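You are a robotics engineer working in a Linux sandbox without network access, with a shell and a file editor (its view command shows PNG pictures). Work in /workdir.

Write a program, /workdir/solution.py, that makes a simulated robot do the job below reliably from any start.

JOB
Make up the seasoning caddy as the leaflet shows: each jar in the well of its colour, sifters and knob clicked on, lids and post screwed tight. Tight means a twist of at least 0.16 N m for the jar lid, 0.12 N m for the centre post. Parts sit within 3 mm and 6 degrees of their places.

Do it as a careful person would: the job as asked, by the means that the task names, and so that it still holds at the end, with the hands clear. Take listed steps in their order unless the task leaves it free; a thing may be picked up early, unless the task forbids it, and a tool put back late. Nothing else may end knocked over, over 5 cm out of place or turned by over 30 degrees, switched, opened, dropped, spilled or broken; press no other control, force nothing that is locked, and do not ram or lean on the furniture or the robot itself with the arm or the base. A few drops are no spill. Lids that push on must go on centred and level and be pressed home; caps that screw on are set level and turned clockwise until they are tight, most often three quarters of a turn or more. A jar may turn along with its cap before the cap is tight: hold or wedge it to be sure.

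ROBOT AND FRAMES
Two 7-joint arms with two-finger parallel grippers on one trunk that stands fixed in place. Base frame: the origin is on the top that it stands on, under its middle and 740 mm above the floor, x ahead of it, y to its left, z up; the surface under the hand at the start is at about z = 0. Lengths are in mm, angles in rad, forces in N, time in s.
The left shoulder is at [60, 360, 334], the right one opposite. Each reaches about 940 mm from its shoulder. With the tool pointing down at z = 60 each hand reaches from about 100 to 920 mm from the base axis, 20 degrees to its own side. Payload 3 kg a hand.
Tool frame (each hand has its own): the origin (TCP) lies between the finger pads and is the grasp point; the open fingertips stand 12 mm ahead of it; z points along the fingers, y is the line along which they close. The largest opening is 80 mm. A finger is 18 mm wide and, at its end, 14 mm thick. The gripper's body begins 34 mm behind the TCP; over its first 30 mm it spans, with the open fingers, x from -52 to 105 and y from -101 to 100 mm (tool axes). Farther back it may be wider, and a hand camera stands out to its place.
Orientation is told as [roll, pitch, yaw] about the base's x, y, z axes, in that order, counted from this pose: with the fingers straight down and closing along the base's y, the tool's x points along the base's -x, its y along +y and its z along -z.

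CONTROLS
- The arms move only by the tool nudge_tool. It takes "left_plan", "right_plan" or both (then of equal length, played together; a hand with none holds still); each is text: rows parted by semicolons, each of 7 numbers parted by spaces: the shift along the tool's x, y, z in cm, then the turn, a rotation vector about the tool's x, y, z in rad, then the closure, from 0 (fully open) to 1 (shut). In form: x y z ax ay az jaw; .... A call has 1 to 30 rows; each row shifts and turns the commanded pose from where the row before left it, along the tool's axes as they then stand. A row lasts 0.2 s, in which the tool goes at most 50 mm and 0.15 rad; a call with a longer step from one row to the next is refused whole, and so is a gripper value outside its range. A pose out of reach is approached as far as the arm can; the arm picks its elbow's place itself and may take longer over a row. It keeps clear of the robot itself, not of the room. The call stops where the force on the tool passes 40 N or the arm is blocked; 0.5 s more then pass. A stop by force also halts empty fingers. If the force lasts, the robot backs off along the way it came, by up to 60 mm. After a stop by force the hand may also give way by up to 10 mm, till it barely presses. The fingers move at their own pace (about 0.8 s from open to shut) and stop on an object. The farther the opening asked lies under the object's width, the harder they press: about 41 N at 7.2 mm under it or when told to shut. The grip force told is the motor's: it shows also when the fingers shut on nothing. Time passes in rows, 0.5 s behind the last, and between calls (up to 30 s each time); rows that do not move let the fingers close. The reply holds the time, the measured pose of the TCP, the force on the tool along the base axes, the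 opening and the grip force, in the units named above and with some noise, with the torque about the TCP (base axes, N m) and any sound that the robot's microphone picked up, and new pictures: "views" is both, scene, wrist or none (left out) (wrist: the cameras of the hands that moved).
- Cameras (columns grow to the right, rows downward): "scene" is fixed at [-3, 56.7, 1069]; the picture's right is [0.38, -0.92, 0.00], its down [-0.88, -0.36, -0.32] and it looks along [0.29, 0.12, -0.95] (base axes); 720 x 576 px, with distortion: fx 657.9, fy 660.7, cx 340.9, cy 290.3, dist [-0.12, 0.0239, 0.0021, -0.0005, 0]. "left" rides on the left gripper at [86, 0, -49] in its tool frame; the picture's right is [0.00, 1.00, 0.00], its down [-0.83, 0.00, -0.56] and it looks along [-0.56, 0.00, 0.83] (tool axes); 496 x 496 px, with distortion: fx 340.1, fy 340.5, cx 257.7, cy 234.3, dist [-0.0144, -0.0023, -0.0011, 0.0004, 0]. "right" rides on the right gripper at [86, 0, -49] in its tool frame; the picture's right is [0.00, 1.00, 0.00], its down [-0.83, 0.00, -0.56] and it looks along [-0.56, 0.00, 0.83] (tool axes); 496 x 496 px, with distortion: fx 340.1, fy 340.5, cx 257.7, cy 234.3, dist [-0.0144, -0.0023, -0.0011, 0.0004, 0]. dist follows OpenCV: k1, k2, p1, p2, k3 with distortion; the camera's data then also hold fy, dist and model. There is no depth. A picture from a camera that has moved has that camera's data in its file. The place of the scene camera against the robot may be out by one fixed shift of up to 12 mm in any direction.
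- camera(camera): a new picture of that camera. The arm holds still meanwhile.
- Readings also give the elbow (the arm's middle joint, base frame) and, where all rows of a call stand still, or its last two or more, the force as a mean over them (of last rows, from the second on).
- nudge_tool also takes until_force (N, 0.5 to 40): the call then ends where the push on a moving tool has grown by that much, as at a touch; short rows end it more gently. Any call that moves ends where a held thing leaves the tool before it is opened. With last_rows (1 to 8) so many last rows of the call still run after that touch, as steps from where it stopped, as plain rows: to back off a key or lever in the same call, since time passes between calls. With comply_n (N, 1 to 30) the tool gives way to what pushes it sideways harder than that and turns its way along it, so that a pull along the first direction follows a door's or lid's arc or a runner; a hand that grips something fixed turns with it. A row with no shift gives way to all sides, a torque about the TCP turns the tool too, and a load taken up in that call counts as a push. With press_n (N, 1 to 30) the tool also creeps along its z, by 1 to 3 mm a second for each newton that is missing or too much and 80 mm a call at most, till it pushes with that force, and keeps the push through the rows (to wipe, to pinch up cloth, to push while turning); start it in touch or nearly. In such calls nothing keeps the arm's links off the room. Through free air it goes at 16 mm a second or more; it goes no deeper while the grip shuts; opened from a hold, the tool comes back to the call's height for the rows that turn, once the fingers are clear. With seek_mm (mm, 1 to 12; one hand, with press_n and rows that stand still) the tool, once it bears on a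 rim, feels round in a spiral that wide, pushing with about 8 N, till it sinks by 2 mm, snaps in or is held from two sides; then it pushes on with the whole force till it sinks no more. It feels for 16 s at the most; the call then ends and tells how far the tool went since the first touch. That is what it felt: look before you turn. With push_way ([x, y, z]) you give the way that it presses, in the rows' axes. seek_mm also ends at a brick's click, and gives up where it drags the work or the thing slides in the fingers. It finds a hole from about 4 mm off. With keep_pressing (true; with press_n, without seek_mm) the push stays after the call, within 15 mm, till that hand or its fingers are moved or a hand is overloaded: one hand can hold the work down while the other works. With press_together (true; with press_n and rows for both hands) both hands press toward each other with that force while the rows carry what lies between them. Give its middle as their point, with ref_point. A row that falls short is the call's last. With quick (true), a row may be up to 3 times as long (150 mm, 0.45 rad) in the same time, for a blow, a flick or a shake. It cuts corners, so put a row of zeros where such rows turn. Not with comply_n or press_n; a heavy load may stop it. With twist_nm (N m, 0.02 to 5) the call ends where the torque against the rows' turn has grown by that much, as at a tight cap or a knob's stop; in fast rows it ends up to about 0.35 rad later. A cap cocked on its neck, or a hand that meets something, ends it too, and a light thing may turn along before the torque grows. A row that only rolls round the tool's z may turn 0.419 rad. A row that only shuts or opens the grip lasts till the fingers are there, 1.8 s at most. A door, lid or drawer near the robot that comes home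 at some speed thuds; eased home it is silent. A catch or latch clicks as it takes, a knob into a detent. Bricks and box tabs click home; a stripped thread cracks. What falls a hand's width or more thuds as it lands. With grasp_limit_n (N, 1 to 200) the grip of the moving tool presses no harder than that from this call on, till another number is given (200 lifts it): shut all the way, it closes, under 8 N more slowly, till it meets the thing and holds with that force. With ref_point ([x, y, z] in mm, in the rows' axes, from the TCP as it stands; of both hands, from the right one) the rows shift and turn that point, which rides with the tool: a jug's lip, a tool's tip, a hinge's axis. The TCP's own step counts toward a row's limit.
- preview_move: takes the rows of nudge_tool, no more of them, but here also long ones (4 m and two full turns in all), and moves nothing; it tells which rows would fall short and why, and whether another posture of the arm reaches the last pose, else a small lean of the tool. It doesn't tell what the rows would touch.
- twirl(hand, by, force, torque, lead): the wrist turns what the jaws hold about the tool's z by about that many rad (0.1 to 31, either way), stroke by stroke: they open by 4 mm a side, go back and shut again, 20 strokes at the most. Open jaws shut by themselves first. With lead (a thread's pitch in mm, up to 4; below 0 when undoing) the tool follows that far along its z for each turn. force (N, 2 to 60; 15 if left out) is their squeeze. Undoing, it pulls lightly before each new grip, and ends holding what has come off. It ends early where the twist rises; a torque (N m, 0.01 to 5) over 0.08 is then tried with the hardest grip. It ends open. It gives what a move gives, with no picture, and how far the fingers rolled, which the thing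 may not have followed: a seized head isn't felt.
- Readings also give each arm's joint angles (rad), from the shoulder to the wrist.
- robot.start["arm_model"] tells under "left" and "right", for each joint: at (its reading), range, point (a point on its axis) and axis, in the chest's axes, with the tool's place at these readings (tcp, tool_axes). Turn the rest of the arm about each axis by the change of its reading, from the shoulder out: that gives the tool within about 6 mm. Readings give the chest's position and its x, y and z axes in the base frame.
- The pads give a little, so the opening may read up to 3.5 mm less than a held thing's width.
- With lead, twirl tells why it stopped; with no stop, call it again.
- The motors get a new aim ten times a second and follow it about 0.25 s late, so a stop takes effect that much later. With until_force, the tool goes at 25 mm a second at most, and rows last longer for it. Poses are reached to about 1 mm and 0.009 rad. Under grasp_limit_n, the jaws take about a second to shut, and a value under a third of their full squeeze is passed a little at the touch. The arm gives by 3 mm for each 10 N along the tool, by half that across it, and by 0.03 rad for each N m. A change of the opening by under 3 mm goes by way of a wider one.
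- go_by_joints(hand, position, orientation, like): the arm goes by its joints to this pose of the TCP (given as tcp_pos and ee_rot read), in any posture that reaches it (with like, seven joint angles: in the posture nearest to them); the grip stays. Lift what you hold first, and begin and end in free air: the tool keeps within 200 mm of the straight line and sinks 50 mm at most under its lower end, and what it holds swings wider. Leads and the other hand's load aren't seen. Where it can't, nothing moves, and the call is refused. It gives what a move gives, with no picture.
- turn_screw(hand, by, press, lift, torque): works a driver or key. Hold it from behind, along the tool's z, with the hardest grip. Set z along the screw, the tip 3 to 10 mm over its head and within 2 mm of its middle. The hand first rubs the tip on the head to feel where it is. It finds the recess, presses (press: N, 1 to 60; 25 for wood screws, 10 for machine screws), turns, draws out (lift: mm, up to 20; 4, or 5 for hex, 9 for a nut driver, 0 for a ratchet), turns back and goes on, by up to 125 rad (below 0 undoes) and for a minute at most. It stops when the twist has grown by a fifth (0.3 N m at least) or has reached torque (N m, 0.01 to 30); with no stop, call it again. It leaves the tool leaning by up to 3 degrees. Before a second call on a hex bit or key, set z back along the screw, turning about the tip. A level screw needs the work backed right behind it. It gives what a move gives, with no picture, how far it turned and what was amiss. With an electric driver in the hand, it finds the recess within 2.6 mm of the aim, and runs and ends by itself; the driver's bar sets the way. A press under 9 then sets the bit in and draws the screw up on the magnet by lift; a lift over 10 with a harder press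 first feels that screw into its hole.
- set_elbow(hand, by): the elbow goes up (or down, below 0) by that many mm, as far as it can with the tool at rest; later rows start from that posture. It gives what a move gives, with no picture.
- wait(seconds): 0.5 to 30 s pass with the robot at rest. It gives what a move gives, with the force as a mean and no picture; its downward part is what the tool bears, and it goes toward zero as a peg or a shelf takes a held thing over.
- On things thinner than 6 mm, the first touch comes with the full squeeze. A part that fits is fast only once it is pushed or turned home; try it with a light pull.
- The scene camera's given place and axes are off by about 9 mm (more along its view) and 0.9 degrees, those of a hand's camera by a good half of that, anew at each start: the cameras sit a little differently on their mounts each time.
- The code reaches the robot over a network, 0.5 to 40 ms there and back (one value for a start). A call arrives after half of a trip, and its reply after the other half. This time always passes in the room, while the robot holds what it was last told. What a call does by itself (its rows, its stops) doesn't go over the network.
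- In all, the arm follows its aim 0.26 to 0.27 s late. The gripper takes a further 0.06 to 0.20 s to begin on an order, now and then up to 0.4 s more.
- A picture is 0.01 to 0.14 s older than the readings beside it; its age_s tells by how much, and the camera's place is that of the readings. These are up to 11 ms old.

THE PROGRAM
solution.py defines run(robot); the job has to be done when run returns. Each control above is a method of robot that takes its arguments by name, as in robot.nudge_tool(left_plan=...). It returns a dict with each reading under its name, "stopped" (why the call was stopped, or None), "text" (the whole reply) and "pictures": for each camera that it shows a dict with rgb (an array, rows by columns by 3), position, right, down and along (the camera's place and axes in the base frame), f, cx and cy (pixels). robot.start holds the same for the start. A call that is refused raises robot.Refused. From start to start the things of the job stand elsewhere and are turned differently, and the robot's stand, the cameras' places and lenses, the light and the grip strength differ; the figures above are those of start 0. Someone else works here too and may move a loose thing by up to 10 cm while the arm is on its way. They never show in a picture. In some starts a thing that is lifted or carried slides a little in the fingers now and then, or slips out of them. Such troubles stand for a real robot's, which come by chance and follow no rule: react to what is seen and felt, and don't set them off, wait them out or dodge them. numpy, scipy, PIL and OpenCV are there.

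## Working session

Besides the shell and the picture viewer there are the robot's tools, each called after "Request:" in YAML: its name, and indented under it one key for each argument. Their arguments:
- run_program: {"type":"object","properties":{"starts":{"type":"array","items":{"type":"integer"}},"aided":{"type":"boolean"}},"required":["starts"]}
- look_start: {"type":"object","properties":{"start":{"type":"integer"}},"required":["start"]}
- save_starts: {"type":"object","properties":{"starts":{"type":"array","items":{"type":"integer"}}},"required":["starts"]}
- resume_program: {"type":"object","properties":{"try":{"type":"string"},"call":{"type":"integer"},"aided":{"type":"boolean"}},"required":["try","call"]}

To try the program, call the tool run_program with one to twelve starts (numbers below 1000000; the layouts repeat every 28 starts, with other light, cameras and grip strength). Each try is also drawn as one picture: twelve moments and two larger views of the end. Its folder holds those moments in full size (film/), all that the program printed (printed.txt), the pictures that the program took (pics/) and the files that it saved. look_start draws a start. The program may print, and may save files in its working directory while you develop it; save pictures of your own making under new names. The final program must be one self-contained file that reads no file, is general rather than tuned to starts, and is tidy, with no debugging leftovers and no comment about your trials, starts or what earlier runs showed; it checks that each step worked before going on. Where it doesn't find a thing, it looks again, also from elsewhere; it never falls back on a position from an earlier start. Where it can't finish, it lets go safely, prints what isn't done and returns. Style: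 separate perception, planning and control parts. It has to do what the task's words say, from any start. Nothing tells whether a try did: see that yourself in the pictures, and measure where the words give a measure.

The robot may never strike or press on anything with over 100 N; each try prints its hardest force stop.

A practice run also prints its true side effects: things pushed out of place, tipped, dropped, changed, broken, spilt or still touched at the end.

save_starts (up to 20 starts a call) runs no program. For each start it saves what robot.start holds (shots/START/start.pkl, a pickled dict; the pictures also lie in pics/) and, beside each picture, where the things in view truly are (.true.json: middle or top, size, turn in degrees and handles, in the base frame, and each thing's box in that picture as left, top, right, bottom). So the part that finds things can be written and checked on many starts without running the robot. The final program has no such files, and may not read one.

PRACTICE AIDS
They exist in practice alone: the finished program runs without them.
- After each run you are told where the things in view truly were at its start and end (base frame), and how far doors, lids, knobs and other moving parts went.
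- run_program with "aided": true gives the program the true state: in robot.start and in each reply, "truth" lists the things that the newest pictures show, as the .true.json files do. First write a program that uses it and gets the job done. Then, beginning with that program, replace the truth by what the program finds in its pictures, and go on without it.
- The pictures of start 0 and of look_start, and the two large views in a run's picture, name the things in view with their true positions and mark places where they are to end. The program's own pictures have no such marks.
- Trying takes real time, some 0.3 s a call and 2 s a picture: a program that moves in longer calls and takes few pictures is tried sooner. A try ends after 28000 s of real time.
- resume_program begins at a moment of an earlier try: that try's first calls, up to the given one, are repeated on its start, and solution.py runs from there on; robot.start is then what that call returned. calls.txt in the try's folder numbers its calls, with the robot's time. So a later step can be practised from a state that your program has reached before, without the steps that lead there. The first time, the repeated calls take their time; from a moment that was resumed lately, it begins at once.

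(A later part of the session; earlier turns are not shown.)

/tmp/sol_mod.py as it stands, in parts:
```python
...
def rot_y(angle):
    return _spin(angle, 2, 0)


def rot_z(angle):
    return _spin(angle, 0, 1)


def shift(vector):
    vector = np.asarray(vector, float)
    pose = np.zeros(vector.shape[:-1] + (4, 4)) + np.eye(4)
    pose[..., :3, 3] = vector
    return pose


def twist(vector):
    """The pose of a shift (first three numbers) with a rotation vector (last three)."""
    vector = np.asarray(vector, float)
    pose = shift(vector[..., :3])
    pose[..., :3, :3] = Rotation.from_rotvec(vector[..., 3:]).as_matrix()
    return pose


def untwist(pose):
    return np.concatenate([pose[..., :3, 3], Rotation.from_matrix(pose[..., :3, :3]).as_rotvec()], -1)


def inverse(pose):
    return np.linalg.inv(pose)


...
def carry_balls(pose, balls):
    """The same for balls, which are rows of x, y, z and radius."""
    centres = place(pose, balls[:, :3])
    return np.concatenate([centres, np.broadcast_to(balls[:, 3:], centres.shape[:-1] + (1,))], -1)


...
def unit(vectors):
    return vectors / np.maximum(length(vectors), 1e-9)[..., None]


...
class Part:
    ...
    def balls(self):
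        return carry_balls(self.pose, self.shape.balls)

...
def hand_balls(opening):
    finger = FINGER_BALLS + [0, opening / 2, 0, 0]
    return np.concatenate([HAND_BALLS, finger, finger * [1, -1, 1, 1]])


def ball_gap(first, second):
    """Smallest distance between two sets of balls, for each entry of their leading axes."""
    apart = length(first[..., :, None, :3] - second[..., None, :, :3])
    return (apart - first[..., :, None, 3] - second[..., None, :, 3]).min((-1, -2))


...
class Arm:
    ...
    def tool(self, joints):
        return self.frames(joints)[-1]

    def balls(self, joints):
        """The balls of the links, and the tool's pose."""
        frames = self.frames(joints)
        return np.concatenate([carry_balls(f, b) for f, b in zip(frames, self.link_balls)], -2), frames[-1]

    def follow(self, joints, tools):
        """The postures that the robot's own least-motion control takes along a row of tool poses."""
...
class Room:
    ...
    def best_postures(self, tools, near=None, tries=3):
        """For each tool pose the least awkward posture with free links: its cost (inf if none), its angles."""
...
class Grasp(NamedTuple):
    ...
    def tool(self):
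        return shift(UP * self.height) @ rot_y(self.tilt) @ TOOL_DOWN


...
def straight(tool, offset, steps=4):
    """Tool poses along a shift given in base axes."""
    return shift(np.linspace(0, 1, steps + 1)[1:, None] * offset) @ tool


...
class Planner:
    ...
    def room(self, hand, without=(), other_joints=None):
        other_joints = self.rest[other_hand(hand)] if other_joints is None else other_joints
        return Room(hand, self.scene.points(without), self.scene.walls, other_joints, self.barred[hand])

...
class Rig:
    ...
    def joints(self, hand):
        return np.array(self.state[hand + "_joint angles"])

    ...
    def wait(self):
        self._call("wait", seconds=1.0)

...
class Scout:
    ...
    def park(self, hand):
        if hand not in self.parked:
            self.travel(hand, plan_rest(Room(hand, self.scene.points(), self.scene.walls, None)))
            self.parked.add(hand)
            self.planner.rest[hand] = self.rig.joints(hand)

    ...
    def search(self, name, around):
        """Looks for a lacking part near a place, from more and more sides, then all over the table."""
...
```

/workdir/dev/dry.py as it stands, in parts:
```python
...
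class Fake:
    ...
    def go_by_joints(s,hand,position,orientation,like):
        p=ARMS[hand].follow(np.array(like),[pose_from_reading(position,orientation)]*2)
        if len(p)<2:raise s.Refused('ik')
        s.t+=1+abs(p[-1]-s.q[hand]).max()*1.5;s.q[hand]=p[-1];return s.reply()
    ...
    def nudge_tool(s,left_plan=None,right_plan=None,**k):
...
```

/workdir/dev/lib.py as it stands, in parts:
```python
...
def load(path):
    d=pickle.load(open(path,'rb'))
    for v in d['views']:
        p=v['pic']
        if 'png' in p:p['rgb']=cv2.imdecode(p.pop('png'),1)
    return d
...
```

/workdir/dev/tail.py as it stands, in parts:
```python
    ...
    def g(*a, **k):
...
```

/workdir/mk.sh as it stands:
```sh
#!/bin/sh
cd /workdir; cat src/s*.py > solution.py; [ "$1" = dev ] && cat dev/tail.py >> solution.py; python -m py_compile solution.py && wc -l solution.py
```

Request:
resume_program:
  try: "016_start9"
  call: 292
  aided: true

```text
start 9: the program ran to its end; ended at 741 s after 122 calls; force stops 0; side effects: caddy lid0 is still touched; picture: runs/019_start9/film.png
truly, at the start (base frame, mm): caddy base middle [310.0, 210.0, 20.0], turned -90.0 degrees; paprika jar middle [401.0, 469.0, 56.0], turned 71.0 degrees; turmeric jar middle [318.0, 614.0, 56.0], turned 123.0 degrees; oregano jar middle [106.0, 121.0, 48.0], turned -100.0 degrees; garlic jar middle [266.0, 712.0, 48.0], turned -43.0 degrees; pepper jar middle [326.0, 514.0, 56.0], turned -179.0 degrees; sifter middle [286.0, -289.0, 5.0], turned -112.0 degrees; jar lid middle [568.0, -52.0, 11.0], turned -50.0 degrees; sifter middle [325.0, -20.0, 13.0], turned 136.0 degrees; jar lid middle [265.0, -193.0, 19.0], turned 174.0 degrees; sifter middle [416.0, 27.0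, 13.0], turned -91.0 degrees; jar lid middle [300.0, -113.0, 19.0], turned -71.0 degrees; sifter middle [67.0, -121.0, 5.0], turned -74.0 degrees; jar lid middle [218.0, 7.0, 19.0], turned -115.0 degrees; sifter middle [68.0, -187.0, 5.0], turned 74.0 degrees; jar lid middle [362.0, -234.0, 19.0], turned -14.0 degrees
truly, at the end (base frame, mm): caddy base middle [311.0, 210.0, 20.0], turned -90.0 degrees; paprika jar middle [239.0, 209.0, 58.0], turned 0.0 degrees; turmeric jar middle [289.0, 140.0, 59.0], turned -108.0 degrees; oregano jar middle [370.0, 167.0, 58.0], turned -124.0 degrees; garlic jar middle [369.0, 253.0, 58.0], turned 126.0 degrees; pepper jar middle [289.0, 279.0, 58.0], turned 108.0 degrees; sifter middle [370.0, 167.0, 103.0], turned -22.0 degrees; jar lid middle [287.0, 140.0, 101.0], turned -96.0 degrees; jar lid middle [265.0, -193.0, 19.0], turned 174.0 degrees; sifter middle [239.0, 209.0, 103.0], turned -73.0 degrees; jar lid middle [300.0, -113.0, 19.0], turned -71.0 degrees; sifter middle [289.0, 279.0, 104.0], turned 75.0 degrees; jar lid middle [218.0, 7.0, 19.0], turned -115.0 degrees; sifter middle [369.0, 253.0, 103.0], turned 86.0 degrees; jar lid middle [362.0, -234.0, 19.0], turned -14.0 degrees; centre post middle [394.0, 619.0, 77.0], turned -31.0 degrees
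0), (37.0, 103.0)] None
  open [(-108.0, 60.0), (37.0, 103.0)]
  back [(-108.0, 58.0), (146.0, 103.0)] [288.4, 139.4, 103.5] [0.7, 0.6, 0.1]
  shut [(-108.0, 59.0), (146.0, 103.0)]
[-0.014, 0.002, 0.978] [0.31, 0.48, 0.04] [286.5, 140.3, 102.8] [(-108.0, 59.0), (-21.0, 102.0)] None
  open [(-108.0, 58.0), (-22.0, 101.0)]
  back [(-108.0, 58.0), (-22.0, 101.0)] [288.7, 138.6, 101.8] [-0.6, -0.3, -1.1]
  shut [(-108.0, 58.0), (-21.0, 101.0)]
[0.028, 0.005, -2.644] [-0.04, 0.06, -0.03] [287.4, 138.8, 101.8] [(-108.0, 59.0), (-35.0, 101.0)] stopped in row 6 (right hand): the torque grew by the amount asked; the commanded pose is now the measured one
  open [(-108.0, 58.0), (-35.0, 101.0)]
  back [(-108.0, 58.0), (-35.0, 101.0)] [287.2, 139.1, 102.2] [0.1, 0.9, 0.8]
  shut [(-108.0, 58.0), (-35.0, 101.0)]
-1.181 0.01 [(-109.0, 58.0), (-37.0, 101.0)]  
-1.204 0.01 [(-110.0, 59.0), (-38.0, 101.0)]  
-1.234 0.02 [(-110.0, 59.0), (-40.0, 101.0)]  
-1.266 0.03 [(-111.0, 58.0), (-42.0, 101.0)]  
-1.295 0.03 [(-111.0, 59.0), (-43.0, 101.0)]  
-1.328 0.02 [(-111.0, 58.0), (-45.0, 101.0)]  
-1.358 0.01 [(-111.0, 58.0), (-47.0, 101.0)]  
-1.384 0.0 [(-111.0, 58.0), (-48.0, 101.0)]  
-1.415 0.0 [(-111.0, 59.0), (-50.0, 101.0)]  
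-1.45 0.0 [(-111.0, 59.0), (-52.0, 101.0)]  
-1.478 0.05 [(-111.0, 59.0), (-54.0, 101.0)]  
-1.505 0.03 [(-111.0, 59.0), (-55.0, 101.0)]  
-1.541 0.03 [(-111.0, 58.0), (-57.0, 101.0)]  
-1.566 0.07 [(-111.0, 58.0), (-59.0, 101.0)]  
-1.597 0.04 [(-110.0, 59.0), (-60.0, 101.0)]  
-1.626 0.04 [(-110.0, 58.0), (-62.0, 101.0)]  
-1.658 0.03 [(-110.0, 59.0), (-64.0, 101.0)]  
-1.686 0.05 [(-110.0, 59.0), (-65.0, 101.0)]  
-1.714 0.02 [(-108.0, 59.0), (-67.0, 101.0)]  
-1.744 0.05 [(-108.0, 58.0), (-69.0, 101.0)]  
-1.775 0.02 [(-108.0, 59.0), (-70.0, 101.0)]  
-1.808 -0.04 [(-108.0, 59.0), (-72.0, 101.0)]  
-1.838 0.03 [(-108.0, 59.0), (-74.0, 101.0)]  
-1.869 0.03 [(-108.0, 59.0), (-76.0, 101.0)]  
-1.894 0.03 [(-108.0, 59.0), (-77.0, 101.0)]  
-1.93 0.0 [(-108.0, 59.0), (-79.0, 101.0)]  
-1.962 0.01 [(-108.0, 59.0), (-81.0, 101.0)]  
-1.986 0.04 [(-108.0, 59.0), (-82.0, 101.0)]  
-2.018 0.01 [(-108.0, 59.0), (-84.0, 101.0)]  
-2.049 0.05 [(-108.0, 59.0), (-86.0, 101.0)]  
-2.079 0.02 [(-108.0, 59.0), (-87.0, 101.0)]  
-2.108 0.02 [(-109.0, 59.0), (-89.0, 101.0)]  
-2.135 -0.02 [(-108.0, 59.0), (-91.0, 101.0)]  
-2.172 0.04 [(-108.0, 59.0), (-93.0, 101.0)]  
-2.195 0.04 [(-108.0, 59.0), (-94.0, 101.0)]  
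-2.231 0.04 [(-108.0, 59.0), (-96.0, 101.0)]
```

```bash
cd /workdir; cat > dev/x1.py <<'E'
import numpy as np, pickle
def run(robot):
    def n(rows,**k):
        r=robot.nudge_tool(right_plan="; ".join(rows),**k);return r
    yaw=lambda r:[t['yaw'] for t in r.get('truth',[]) if ('lid' in t['name'] or 'turm' in t['name']) and abs(t['centre'][0]-288)<8 and t['centre'][2]>50]+[t['yaw'] for t in r['truth'] if 'caddy' in t['name']]
    def back(z):
        n(["0 0 0 0 0 0 0.18"]);r=robot.go_by_joints(hand='right',position=[288,140.5,z],orientation=[0,0,-2.41],like=[1.166, 0.389, -0.024, 2.208, 0.047, 0.565,-2.77]);print('back',yaw(r),r['right_tcp_pos'],r['right_joint angles']);n(["0 0 0 0 0 0 1"])
    print(robot.start['right_joint angles'])
    for k in range(4):
        r=n(["0 0 0 0 0 0.1 1"]*29,twist_nm=0.2,press_n=3)
        print(r['right_ee_rot'],r['right_torque'],r['right_tcp_pos'],yaw(r),r['stopped'])
        if r['stopped']:break
        back(r['right_tcp_pos'][2])
    for i in range(30):
        r=n(["0 0 0 0 0 0.03 1"]+["0 0 0 0 0 0 1"]*3)
        T=[r['right_torque'][2]]+[robot.wait(seconds=0.5)['right_torque'][2] for _ in range(2)]
        print(r['right_ee_rot'][2],np.round(T,2),yaw(r),r.get('heard',''),r['stopped'] or '')
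        if r.get('heard'):break
E
cp dev/x1.py solution.py
```

```text
(no output)
```

Request:
resume_program:
  try: "016_start9"
  call: 292
  aided: true

```text
start 9: the program ran to its end; ended at 708 s after 99 calls; force stops 0; side effects: caddy lid0 is still touched; picture: runs/020_start9/film.png
truly, at the start (base frame, mm): caddy base middle [310.0, 210.0, 20.0], turned -90.0 degrees; paprika jar middle [401.0, 469.0, 56.0], turned 71.0 degrees; turmeric jar middle [318.0, 614.0, 56.0], turned 123.0 degrees; oregano jar middle [106.0, 121.0, 48.0], turned -100.0 degrees; garlic jar middle [266.0, 712.0, 48.0], turned -43.0 degrees; pepper jar middle [326.0, 514.0, 56.0], turned -179.0 degrees; sifter middle [286.0, -289.0, 5.0], turned -112.0 degrees; jar lid middle [568.0, -52.0, 11.0], turned -50.0 degrees; sifter middle [325.0, -20.0, 13.0], turned 136.0 degrees; jar lid middle [265.0, -193.0, 19.0], turned 174.0 degrees; sifter middle [416.0, 27.0, 13.0], turned -91.0 degrees; jar lid middle [300.0, -113.0, 19.0], turned -71.0 degrees; sifter middle [67.0, -121.0, 5.0], turned -74.0 degrees; jar lid middle [218.0, 7.0, 19.0], turned -115.0 degrees; sifter middle [68.0, -187.0, 5.0], turned 74.0 degrees; jar lid middle [362.0, -234.0, 19.0], turned -14.0 degrees
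truly, at the end (base frame, mm): caddy base middle [332.0, 198.0, 20.0], turned -113.0 degrees; paprika jar middle [266.0, 226.0, 58.0], turned -23.0 degrees; turmeric jar middle [285.0, 144.0, 59.0], turned -135.0 degrees; oregano jar middle [370.0, 136.0, 58.0], turned -147.0 degrees; pepper jar middle [339.0, 271.0, 58.0], turned 86.0 degrees; sifter middle [370.0, 136.0, 103.0], turned -44.0 degrees; jar lid middle [285.0, 143.0, 101.0], turned -152.0 degrees; jar lid middle [265.0, -193.0, 19.0], turned 174.0 degrees; sifter middle [266.0, 226.0, 103.0], turned -96.0 degrees; jar lid middle [300.0, -113.0, 19.0], turned -71.0 degrees; sifter middle [339.0, 270.0, 104.0], turned 53.0 degrees; jar lid middle [218.0, 7.0, 19.0], turned -115.0 degrees; jar lid middle [362.0, -234.0, 19.0], turned -14.0 degrees; centre post middle [394.0, 619.0, 77.0], turned -31.0 degrees; carrying knob middle [429.0, 556.0, 19.0], turned 158.0 degrees; teal cutting board middle [310.0, -85.0, 4.0], turned -90.0 degrees
[0.932, 0.389, 0.204, 2.206, -0.206, 0.574, -2.569]
[-0.009, 0.01, 0.967] [0.22, 0.63, 0.07] [286.1, 140.7, 105.0] [-108.0, 37.0, -90.0] None
back [-108.0, 91.0, -90.0] [288.0, 140.2, 105.2] [1.124, 0.375, 0.019, 2.222, -0.019, 0.545, -2.719]
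[0.0, -0.007, 0.974] [0.01, -0.07, 0.01] [288.6, 140.6, 103.6] [-108.0, -75.0, -90.0] None
back [-108.0, -75.0, -90.0] [287.8, 140.5, 103.2] [1.15, 0.379, -0.007, 2.222, 0.012, 0.541, -2.742]
[0.0, -0.007, -3.115] [-0.07, 0.09, -0.06] [287.5, 140.6, 102.7] [-109.0, -116.0, -90.0] stopped in row 8 (right hand): the torque grew by the amount asked; the commanded pose is now the measured one
-3.142 [-0.04 -0.02 -0.02] [-111.0, -117.0, -90.0]  
3.119 [0.16 0.22 0.21] [-111.0, -119.0, -90.0]  
3.087 [0.28 0.26 0.27] [-111.0, -120.0, -90.0]  
3.058 [0.25 0.25 0.22] [-111.0, -122.0, -90.0]  
3.028 [0.31 0.28 0.28] [-111.0, -124.0, -90.0]  
2.998 [0.3  0.24 0.25] [-111.0, -125.0, -90.0]  
2.971 [0.28 0.28 0.26] [-111.0, -127.0, -90.0]  
2.939 [0.33 0.27 0.28] [-111.0, -129.0, -90.0]  
2.922 [0.82 0.82 0.81] [-112.0, -130.0, -91.0]  
2.89 [0.82 0.81 0.76] [-114.0, -131.0, -92.0]  
2.866 [0.86 0.82 0.78] [-115.0, -132.0, -93.0]  
2.836 [0.79 0.78 0.73] [-115.0, -133.0, -94.0]  
2.801 [0.75 0.73 0.72] [-117.0, -134.0, -95.0]  
2.768 [0.55 0.52 0.49] [-119.0, -136.0, -97.0]  
2.744 [0.74 0.73 0.74] [-120.0, -137.0, -98.0]  
2.7 [0.51 0.51 0.53] [-121.0, -139.0, -100.0]  
2.676 [0.68 0.68 0.65] [-121.0, -139.0, -100.0]  
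2.65 [0.62 0.6  0.55] [-122.0, -140.0, -101.0]  
2.618 [0.74 0.75 0.7 ] [-123.0, -141.0, -102.0]  
2.587 [0.65 0.64 0.63] [-123.0, -141.0, -102.0]  
2.56 [0.62 0.58 0.59] [-123.0, -141.0, -102.0]  
2.527 [0.55 0.5  0.47] [-124.0, -141.0, -102.0]  
2.492 [0.42 0.36 0.39] [-124.0, -141.0, -103.0]  
2.466 [0.53 0.53 0.53] [-125.0, -142.0, -103.0]  
2.437 [0.57 0.57 0.54] [-126.0, -144.0, -105.0]  
2.405 [0.45 0.46 0.45] [-128.0, -145.0, -106.0]  
2.379 [0.72 0.69 0.69] [-129.0, -147.0, -108.0]  
2.349 [0.64 0.63 0.65] [-131.0, -148.0, -109.0]  
2.321 [0.75 0.78 0.71] [-132.0, -150.0, -111.0]  
2.281 [0.45 0.42 0.42] [-135.0, -152.0, -113.0]
```

```bash
cd /workdir; cat > dev/cfg.py <<'E'
def main(g, robot):
    globals().update({k:v for k,v in g.items() if not k.startswith('__')})
    job=Job(robot);rig=job.rig
    job.park('right');job.park('left')
    rng=np.random.default_rng(1);out=[]
    tools=shift([400,200,420])@rot_z(np.array([-0.6]))@TOOL_DOWN
    c,q=job.planner.room('left').best_postures(tools);job.go('left',q)
    T0=rig.tool('left');q0=rig.joints('left')
    for i in range(900):
        mode=i%3
        centre=np.array([[60,360,0],[40,0,0],[60,-360,0]][mode],float)
        bearing=[rng.uniform(-2,2),rng.uniform(-0.2,1.9),rng.uniform(0.3,1.6)][mode]
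        u=np.array([np.cos(bearing),np.sin(bearing),0]);z=rng.uniform(14,130)
        tilt=[rng.uniform(0.3,1.1),rng.uniform(0,0.9),rng.uniform(0,0.7)][mode]
        spin=rng.choice([0,np.pi,rng.uniform(-np.pi,np.pi)])
        R=rot_z(bearing)@rot_y(tilt)@rot_z(spin)@TOOL_DOWN
        A=shift(centre+u*[330,220,330][mode]+UP*z)@R;B=shift(centre+u*[40,0,40][mode]+UP*z)@R
        steps=[inverse(T0)@A,inverse(A)@B]
        rows=[" ".join(f"{x:.5f}" for x in (*(untwist(s)/[10,10,10,1,1,1]),0.3)) for s in steps]
        try:r=robot.preview_move(left_plan="; ".join(rows));t=r['text']
        except robot.Refused as e:t='REF '+str(e)
        out.append((mode,A,B,t))
        if i<6:print(t[:500])
    pickle.dump((T0,q0,rig.joints('right'),out),open('probe.pkl','wb'))
E
./mk.sh dev
```

```text
2434 solution.py
```

Request:
run_program:
  starts: [9]

```text
start 9: the program ran to its end; ended at 36 s after 906 calls; force stops 0; side effects: none; picture: runs/021_start9/film.png
truly, at the start (base frame, mm): caddy base middle [310.0, 210.0, 20.0], turned -90.0 degrees; paprika jar middle [401.0, 469.0, 56.0], turned 71.0 degrees; turmeric jar middle [318.0, 614.0, 56.0], turned 123.0 degrees; oregano jar middle [106.0, 121.0, 48.0], turned -100.0 degrees; garlic jar middle [266.0, 712.0, 48.0], turned -43.0 degrees; pepper jar middle [326.0, 514.0, 56.0], turned -179.0 degrees; sifter middle [286.0, -289.0, 5.0], turned -112.0 degrees; jar lid middle [568.0, -52.0, 11.0], turned -50.0 degrees; sifter middle [325.0, -20.0, 13.0], turned 136.0 degrees; jar lid middle [265.0, -193.0, 19.0], turned 174.0 degrees; sifter middle [416.0, 27.0, 13.0], turned -91.0 degrees; jar lid middle [300.0, -113.0, 19.0], turned -71.0 degrees; sifter middle [67.0, -121.0, 5.0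], turned -74.0 degrees; jar lid middle [218.0, 7.0, 19.0], turned -115.0 degrees; sifter middle [68.0, -187.0, 5.0], turned 74.0 degrees; jar lid middle [362.0, -234.0, 19.0], turned -14.0 degrees
truly, at the end (base frame, mm): caddy base middle [310.0, 210.0, 20.0], turned -90.0 degrees; paprika jar middle [401.0, 469.0, 56.0], turned 71.0 degrees; turmeric jar middle [318.0, 614.0, 56.0], turned 123.0 degrees; oregano jar middle [106.0, 121.0, 48.0], turned -100.0 degrees; garlic jar middle [266.0, 712.0, 48.0], turned -43.0 degrees; pepper jar middle [326.0, 514.0, 56.0], turned -179.0 degrees; sifter middle [286.0, -289.0, 5.0], turned -112.0 degrees; jar lid middle [568.0, -52.0, 11.0], turned -50.0 degrees; sifter middle [325.0, -20.0, 13.0], turned 136.0 degrees; jar lid middle [265.0, -193.0, 19.0], turned 174.0 degrees; sifter middle [416.0, 27.0, 13.0], turned -91.0 degrees; jar lid middle [300.0, -113.0, 19.0], turned -71.0 degrees; sifter middle [67.0, -121.0, 5.0], turned -74.0 degrees; jar lid middle [218.0, 7.0, 19.0], turned -115.0 degrees; sifter middle [68.0, -187.0, 5.0], turned 74.0 degrees; jar lid middle [362.0, -234.0, 19.0], turned -14.0 degrees
left hand would fall short: row 2 (row 2: the arm would meet the robot's body; short by 118.0 mm and 0.0 rad; no clear posture reaches the last pose from here)
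left hand would fall short: row 1, 2 (row 1: joint 2, 4 at its end (1 is at the shoulder); short by 255.0 mm and 0.628 rad; no clear posture reaches the last pose from here)
left hand would fall short: row 2 (row 2: the arm would meet the other arm; short by 70.0 mm and 0.0 rad; no clear posture reaches the last pose from here)
left hand would fall short: row 2 (row 2: joint 4 at its end (1 is at the shoulder); short by 104.0 mm and 0.0 rad; no clear posture reaches the last pose from here)
left hand would fall short: row 1, 2 (row 1: joint 2, 4 at its end (1 is at the shoulder); short by 274.0 mm and 1.222 rad; no clear posture reaches the last pose from here)
left hand would fall short: row 2 (row 2: the arm would meet the other arm; short by 83.0 mm and 0.0 rad; no clear posture reaches the last pose from here)
t 15.8 calls 6 cpu 5
```

```bash
cd /workdir; cat > dev/x2.py <<'E'
from dev.lib import *
import re,collections
T0,q0,qr,out=pickle.load(open('runs/021_start9/probe.pkl','rb'))
arm=ARMS['left'];o,t2=ARMS['right'].balls(qr);R=[]
print(collections.Counter((m,re.sub(r'[\d.]+ mm and [\d.]+ rad','',t.split('(',1)[-1])[:50]) for m,A,B,t in out))
groups={'own':STAND[STAND[:,1]>200],'mast':STAND[abs(STAND[:,1])<200],'oth':STAND[STAND[:,1]<-200]}
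trees={k:cKDTree(v) for k,v in groups.items()}
for m,A,B,t in out:
    g=re.search(r'\(row 2: the arm would meet (.*?); short by ([\d.]+) mm and ([\d.]+)',t)
    if not g or 'row 1' in t:continue
    short=float(g[2]);d=unit(B[:3,3]-A[:3,3]);E=shift(-d*short)@B
    p=arm.follow(q0,list(T0@twist(np.linspace(0,1,30)[:,None]*untwist(inverse(T0)@A)))+list(straight(A,E[:3,3]-A[:3,3],10)))
    ok=len(p)==40
    hb=carry_balls(E,hand_balls(56));f={k:(tr.query(hb[:,:3])[0]-hb[:,3]).min() for k,tr in trees.items()}
    if ok:
        links=arm.balls(p[-1])[0];L=links[LINK_OF_BALL>=3]
        f.update(Lmast=(trees['mast'].query(L[:,:3])[0]-L[:,3]).min(),Loth=ball_gap(L,o),Hoth=ball_gap(hb,o),Hown=ball_gap(hb,links[LINK_OF_BALL<=1]),Lown=ball_gap(links[LINK_OF_BALL>=4],links[LINK_OF_BALL<=1]))
    R.append((m,g[1],f,E,ok))
for m in range(3):
    print('mode',m)
    for r in [r for r in R if r[0]==m][:22]:print(r[1][-5:],r[3][:3,3].round(),np.degrees(np.arccos(-r[3][2,2])).round(),{k:round(v) for k,v in r[2].items() if v<70})
pickle.dump(R,open('/tmp/probeR.pkl','wb'))
E
python -m dev.x2
```

```text
Counter({(2, "row 2: the arm would meet the robot's body; short "): 176, (0, "row 2: the arm would meet the robot's body; short "): 137, (1, 'row 1: joint 2, 4 at its end (1 is at the shoulder'): 120, (1, "row 2: the arm would meet the robot's body; short "): 105, (2, 'row 2: the arm would meet the other arm; short by '): 83, (0, "row 1: the arm would meet the robot's body; short "): 72, (0, 'row 2: joint 4 at its end (1 is at the shoulder); '): 55, (2, "row 1: the arm would meet the robot's body; short "): 34, (1, 'row 1: joint 4 at its end (1 is at the shoulder); '): 28, (1, 'every row is in reach'): 26, (0, 'row 1: joint 2, 4 at its end (1 is at the shoulder'): 19, (1, "row 1: the arm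 would meet the robot's body; short "): 18, (0, 'row 2: joint 4, 7 at its end (1 is at the shoulder'): 10, (2, 'row 1: joint 7 at its end (1 is at the shoulder); '): 5, (0, 'row 2: joint 2, 4 at its end (1 is at the shoulder'): 4, (2, 'row 2: joint 7 at its end (1 is at the shoulder); '): 1, (0, 'row 1: joint 1 at its end (1 is at the shoulder); '): 1, (0, 'row 1: joint 4 at its end (1 is at the shoulder); '): 1, (0, 'row 1: joint 1, 2 at its end (1 is at the shoulder'): 1, (2, 'row 1: joint 2, 4 at its end (1 is at the shoulder'): 1, (1, 'row 2: joint 7 at its end (1 is at the shoulder); '): 1, (1, 'row 1: joint 2, 7 at its end (1 is at the shoulder'): 1, (1, 'row 2: joint 4 at its end (1 is at the shoulder); '): 1})
mode 0
 body [218. 367. 124.] 31.0 {}
 body [ 72. 478.  54.] 42.0 {'own': 23}
 body [132. 276.  81.] 62.0 {'own': 39, 'Hown': 46}
 body [ 84. 488.  36.] 35.0 {'own': 34}
 body [ 73. 461.  47.] 53.0 {'own': 21}
 body [ 97. 254. 125.] 61.0 {'own': 43, 'Hown': 46}
 body [ 98. 463. 110.] 51.0 {'own': 40, 'Hown': 52, 'Lown': 15}
 body [244. 459. 111.] 20.0 {}
 body [200. 301.  34.] 45.0 {'own': 51, 'Hown': 52}
 body [202. 451.  37.] 22.0 {'own': 39}
 body [128.  55.  47.] 61.0 {'mast': -23, 'Lmast': 30}
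 body [156. 306.  51.] 49.0 {'own': 36, 'Hown': 59}
 body [ 96. 501. 128.] 35.0 {'own': 51}
 body [139. 268.  96.] 57.0 {'own': 43, 'Hown': 54}
 body [159. 256.  23.] 57.0 {'own': 46, 'Hown': 67}
 body [246. 423. 101.] 24.0 {}
 body [128. 442. 124.] 48.0 {'own': 39}
 body [169. 368. 100.] 56.0 {'own': 40, 'Hown': 32}
 body [ 42. 493.  19.] 52.0 {'own': 25, 'Hown': 67}
 body [151. 418.  51.] 57.0 {'own': 32, 'Hown': 66}
 body [110. 470. 110.] 45.0 {'own': 51, 'Hown': 62, 'Lown': 12}
 body [163. 388. 114.] 61.0 {'own': 39, 'Hown': 40}
mode 1
 body [45. -1. 98.] 15.0 {'mast': -3, 'Lmast': -19}
 body [77. 13. 95.] 19.0 {'mast': -4, 'Lmast': 21}
 body [84. -7. 56.] 31.0 {'mast': -7, 'Lmast': 45}
 body [ 74.  -2. 126.] 17.0 {'mast': -7, 'Lmast': 21}
 body [88.  7. 22.] 33.0 {'mast': -16, 'Lmast': 34}
 body [53. 11. 87.] 35.0 {'mast': -6}
 body [70. 21. 61.] 42.0 {'mast': -9, 'Lmast': 42}
 body [66. 26. 30.] 28.0 {'mast': -11}
 body [67. -5. 82.] 26.0 {'mast': -8, 'Lmast': 35}
 body [51.  1. 89.] 10.0 {'mast': -3, 'Lmast': -19}
 body [53.  4. 37.] 51.0 {'mast': -11, 'Lmast': 23}
 body [80. 36. 57.] 16.0 {'mast': -5}
 body [52. 12. 93.] 37.0 {'mast': -4}
 body [70. -2. 86.] 18.0 {'mast': -7, 'Lmast': 10}
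 body [100.   2.  24.] 16.0 {'mast': -17, 'Lmast': 16}
 body [51.  0. 55.] 38.0 {'mast': -13, 'Lmast': 24}
 body [60. 13. 22.] 50.0 {'mast': -8, 'Lmast': 26}
 body [53. 13. 94.] 44.0 {'mast': -5}
 body [65. -2. 24.] 30.0 {'mast': -16, 'Lmast': 10}
 body [109.   7.  89.] 3.0 {'mast': -6, 'Lmast': 31}
 body [54. -3. 29.] 41.0 {'mast': -11, 'Lmast': 13}
 body [84. 26. 38.] 16.0 {'mast': -10, 'Lmast': 12}
mode 2
r arm [ 148. -294.  101.] 39.0 {'oth': 40, 'Loth': 19, 'Hoth': 0}
r arm [ 130. -259.   73.] 33.0 {'oth': 49, 'Loth': 20, 'Hoth': 48}
 body [ 178. -296.   70.] 24.0 {'oth': 49, 'Loth': 16, 'Hoth': 48}
r arm [ 181. -303.   87.] 26.0 {'oth': 32, 'Loth': 13, 'Hoth': 5}
 body [114. -61.  98.] 15.0 {'mast': 9}
 body [  98. -224.   75.] 16.0 {'oth': 48, 'Lmast': 50, 'Hoth': 46}
 body [ 125. -220.   58.] 1.0 {'oth': 41, 'Loth': 28, 'Hoth': 42}
r arm [ 181. -299.   40.] 32.0 {'oth': 55, 'Loth': 17, 'Hoth': 66}
 body [ 146. -237.   31.] 5.0 {'oth': 40, 'Loth': 40, 'Hoth': 50}
r arm [ 114. -241.   84.] 27.0 {'oth': 29, 'Loth': 54, 'Hoth': 5}
 body [ 163. -244.   24.] 5.0 {'oth': 31, 'Loth': 37, 'Hoth': 45}
 body [ 186. -262.   78.] 17.0 {'oth': 37}
 body [ 245. -287.   88.] 3.0 {'oth': 41, 'Loth': 34, 'Hoth': 41}
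r arm [ 192. -295.  126.] 14.0 {'oth': 69, 'Loth': 6, 'Hoth': 52}
 body [ 141. -184.   46.] 13.0 {'oth': 39}
 body [ 184. -230.   76.] 17.0 {'oth': 37, 'Hoth': 30}
 body [ 103. -215.   50.] 37.0 {'oth': 41, 'Loth': 65, 'Hoth': 37}
 body [ 164. -255.   67.] 11.0 {'oth': 47, 'Loth': 36, 'Hoth': 49}
 body [ 234. -284.   50.] 14.0 {'oth': 38, 'Loth': 45, 'Hoth': 38}
 body [ 130. -182.   52.] 5.0 {'mast': 55, 'oth': 40, 'Lmast': 53, 'Hoth': 49}
 body [ 150. -171.   55.] 3.0 {'oth': 40}
 body [ 131. -249.   57.] 25.0 {'oth': 48, 'Loth': 46, 'Hoth': 51}
```

```bash
cd /workdir; cat > dev/x3.py <<'E'
from dev.lib import *
R=pickle.load(open('/tmp/probeR.pkl','rb'))
groups={'own':STAND[STAND[:,1]>200],'oth':STAND[STAND[:,1]<-200]}
rows=[]
for m,why,f,E,ok in R:
    if m==1 or 'body' not in why or f['mast']<20:continue
    k='own' if m==0 else 'oth';tr=cKDTree(groups[k]);hb=carry_balls(E,hand_balls(56));d,ix=tr.query(hb[:,:3]);d=d-hb[:,3];n=len(HAND_BALLS)
    i=d[:n].argmin()
    rows.append((k,round(d[:n].min()),round(d[n:].min()),HAND_BALLS[i,:3],groups[k][ix[i]].round(),{a:round(b) for a,b in f.items() if a[0] in'LH' and b<55 and 'mast' not in a},ok))
for k in('own','oth'):
    S=sorted([r for r in rows if r[0]==k and r[-1]],key=lambda r:r[1]);print(k,len(S))
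    for r in S[::3]:print(*r[1:-1])
print(sorted(round(min(f['Loth'],f['Hoth'])) for m,why,f,E,ok in R if ok and 'other' in why))
E
python -m dev.x3
```

```text
own 78
32 53 [ 93.   0. -64.] [ 90. 409. 140.] {'Hown': 29}
37 32 [ 93.   0. -64.] [115. 383. 120.] {'Hown': 39}
39 57 [ 93.   0. -64.] [ 78. 305. 140.] {'Hown': 38}
40 41 [ 93.   0. -64.] [ 98. 316. 140.] {'Hown': 39}
41 40 [ 93.   0. -64.] [115. 342. 140.] {'Hown': 38}
42 34 [ 93.   0. -64.] [112. 334. 140.] {'Hown': 39}
45 39 [ 93.   0. -64.] [115. 342. 140.] {'Hown': 32}
47 41 [ 93.   0. -64.] [117. 351. 140.] {'Hown': 33}
48 57 [-14.  90. -45.] [104. 322. 140.] {'Hown': 46}
54 36 [-38.   0. -58.] [111. 328. 110.] {}
57 42 [ 93.   0. -64.] [ 78. 305. 140.] {'Hown': 38}
58 35 [-38.   0. -58.] [114. 383. 130.] {}
60 35 [-38.   0. -58.] [ 90. 409. 140.] {'Hown': 52, 'Lown': 25}
63 32 [-38.   0. -58.] [110. 323.  90.] {}
64 37 [ 93.   0. -64.] [114. 382. 140.] {'Hown': 38}
66 42 [-14.  90. -45.] [116. 378. 130.] {}
66 35 [-38.   0. -58.] [ 98. 404. 140.] {'Lown': 52}
67 40 [ 38.   0. -58.] [118. 365. 140.] {'Hown': 32}
69 42 [-38.   0. -58.] [118. 360. 140.] {}
71 39 [ 14.   0. -45.] [116. 374. 140.] {'Hown': 40}
72 39 [-14.   0. -45.] [101. 401. 140.] {'Hown': 48}
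74 41 [-38.   0. -58.] [115. 342. 140.] {}
75 41 [-14.   0. -45.] [109. 330. 140.] {'Hown': 50}
76 45 [ 14.  15. -45.] [ 82. 306. 140.] {'Hown': 36}
80 52 [ 14. -75. -45.] [118. 355. 140.] {'Hown': 53}
103 90 [-38.   0. -58.] [ 74. 416. 140.] {'Lown': 9}
oth 146
30 55 [ 14. -90. -45.] [ 124. -355.   60.] {'Loth': 20, 'Hoth': 40}
33 124 [ 93.   0. -64.] [ 109. -330.  140.] {'Loth': 38, 'Hoth': 27}
35 105 [ 93.   0. -64.] [ 110. -323.   90.] {'Hoth': 49}
35 72 [ 14. -90. -45.] [ 109. -323.  100.] {'Hoth': 43}
36 114 [ 93.   0. -64.] [ 104. -322.  140.] {'Hoth': 33}
36 89 [ 93.   0. -64.] [ 105. -321.  120.] {'Hoth': 39}
36 71 [ 93.   0. -64.] [  87. -305.  110.] {'Loth': 45, 'Hoth': 42}
37 122 [ 93.   0. -64.] [ 117. -341.  110.] {'Loth': 44, 'Hoth': 42}
37 95 [ 93.   0. -64.] [ 117. -341.  110.] {'Loth': 42, 'Hoth': 44}
37 70 [ 93.   0. -64.] [ 104. -322.  140.] {'Loth': 47, 'Hoth': 33}
37 42 [-38.  22. -58.] [  97. -308.   80.] {}
37 54 [-38.  22. -58.] [  84. -301.   90.] {'Loth': 44, 'Hoth': 47}
37 65 [ 93.   0. -64.] [  82. -305.  130.] {'Loth': 47, 'Hoth': 38}
37 104 [ 93.   0. -64.] [ 105. -321.  120.] {'Hoth': 40}
38 56 [ 93.   0. -64.] [  87. -307.  130.] {'Hoth': 38}
38 100 [ 93.   0. -64.] [ 114. -332.  110.] {'Hoth': 42}
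39 86 [-14. -90. -45.] [ 114. -332.  110.] {'Loth': 31, 'Hoth': 42}
39 42 [-38.   0. -58.] [ 109. -330.  140.] {'Loth': 0, 'Hoth': 30}
39 66 [-14.  90. -45.] [ 115. -342.  140.] {'Loth': 49, 'Hoth': 35}
39 29 [-38. -22. -58.] [ 113. -326.   80.] {'Loth': 41}
40 41 [-38.   0. -58.] [ 114. -338.  140.] {'Loth': -11, 'Hoth': 29}
40 55 [-14. -90. -45.] [  55. -301.  140.] {'Hoth': 26}
41 87 [ 14. -90. -45.] [ 114. -337.  130.] {'Loth': 34, 'Hoth': 41}
41 71 [-38.   0. -58.] [  95. -310.  110.] {'Loth': 28, 'Hoth': 45}
41 56 [-38.   0. -58.] [  89. -301.   70.] {}
42 77 [ 14. -90. -45.] [  91. -308.  110.] {'Hoth': 48}
42 77 [-14.  90. -45.] [  87. -306.  120.] {'Hoth': 45}
43 56 [-14. -90. -45.] [ 101. -319.  140.] {'Loth': 20, 'Hoth': 15}
44 60 [-38.   0. -58.] [ 100. -312.  100.] {'Hoth': 55}
45 60 [-38.   0. -58.] [  74. -300.  110.] {'Hoth': 53}
45 62 [-38.   0. -58.] [ 114. -338.  140.] {'Loth': 8, 'Hoth': 40}
45 88 [-14.  90. -45.] [  78. -303.  120.] {'Hoth': 47}
45 76 [-38.   0. -58.] [  74. -302.  130.] {'Loth': 39, 'Hoth': 45}
46 48 [ 14. -90. -45.] [ 107. -326.  140.] {'Hoth': 40}
46 54 [ 93.   0. -64.] [  82. -306.  140.] {'Loth': 43, 'Hoth': 43}
47 39 [-38.   0. -58.] [  92. -307.  100.] {'Loth': 33}
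47 44 [-38.   0. -58.] [  79. -302.  110.] {'Loth': 36, 'Hoth': 54}
48 57 [-38.   0. -58.] [  91. -309.  120.] {'Loth': 46, 'Hoth': 51}
48 53 [-38.   0. -58.] [ 112. -334.  140.] {'Loth': 6, 'Hoth': 43}
48 55 [-38.   0. -58.] [  86. -308.  140.] {'Loth': 37, 'Hoth': 44}
49 59 [-14. -90. -45.] [ 116. -346.  140.] {'Loth': 13, 'Hoth': 33}
50 51 [-38.   0. -58.] [  86. -308.  140.] {'Loth': 21, 'Hoth': 49}
51 58 [-38.   0. -58.] [ 112. -333.  130.] {'Loth': 8, 'Hoth': 50}
53 36 [ 93.   0. -64.] [ 118. -346.  110.] {'Loth': 50}
54 50 [-38.   0. -58.] [ 110. -329.  130.] {'Loth': 7, 'Hoth': 54}
56 42 [-38.  22. -58.] [  86. -308.  140.] {'Loth': 27, 'Hoth': 49}
64 44 [-38. -22. -58.] [  82. -306.  140.] {'Loth': 15, 'Hoth': 53}
66 46 [-14.   0. -45.] [ 107. -326.  140.] {'Loth': 3, 'Hoth': 44}
73 57 [ 38.   0. -58.] [  78. -305.  140.] {'Loth': -5, 'Hoth': 9}
[-10, -8, -8, -8, -4, -2, 0, 0, 0, 1, 1, 2, 3, 3, 4, 4, 4, 5, 5, 5, 5, 5, 6, 6, 7, 8, 10, 10, 10, 11, 12, 12, 13, 13, 14, 14, 15, 15, 16, 16, 17, 17, 17, 17, 19, 19, 20, 20, 20, 20, 20, 21, 22, 22, 22, 23, 23, 23, 24, 25, 25, 26, 27, 27, 28, 28, 30]
```

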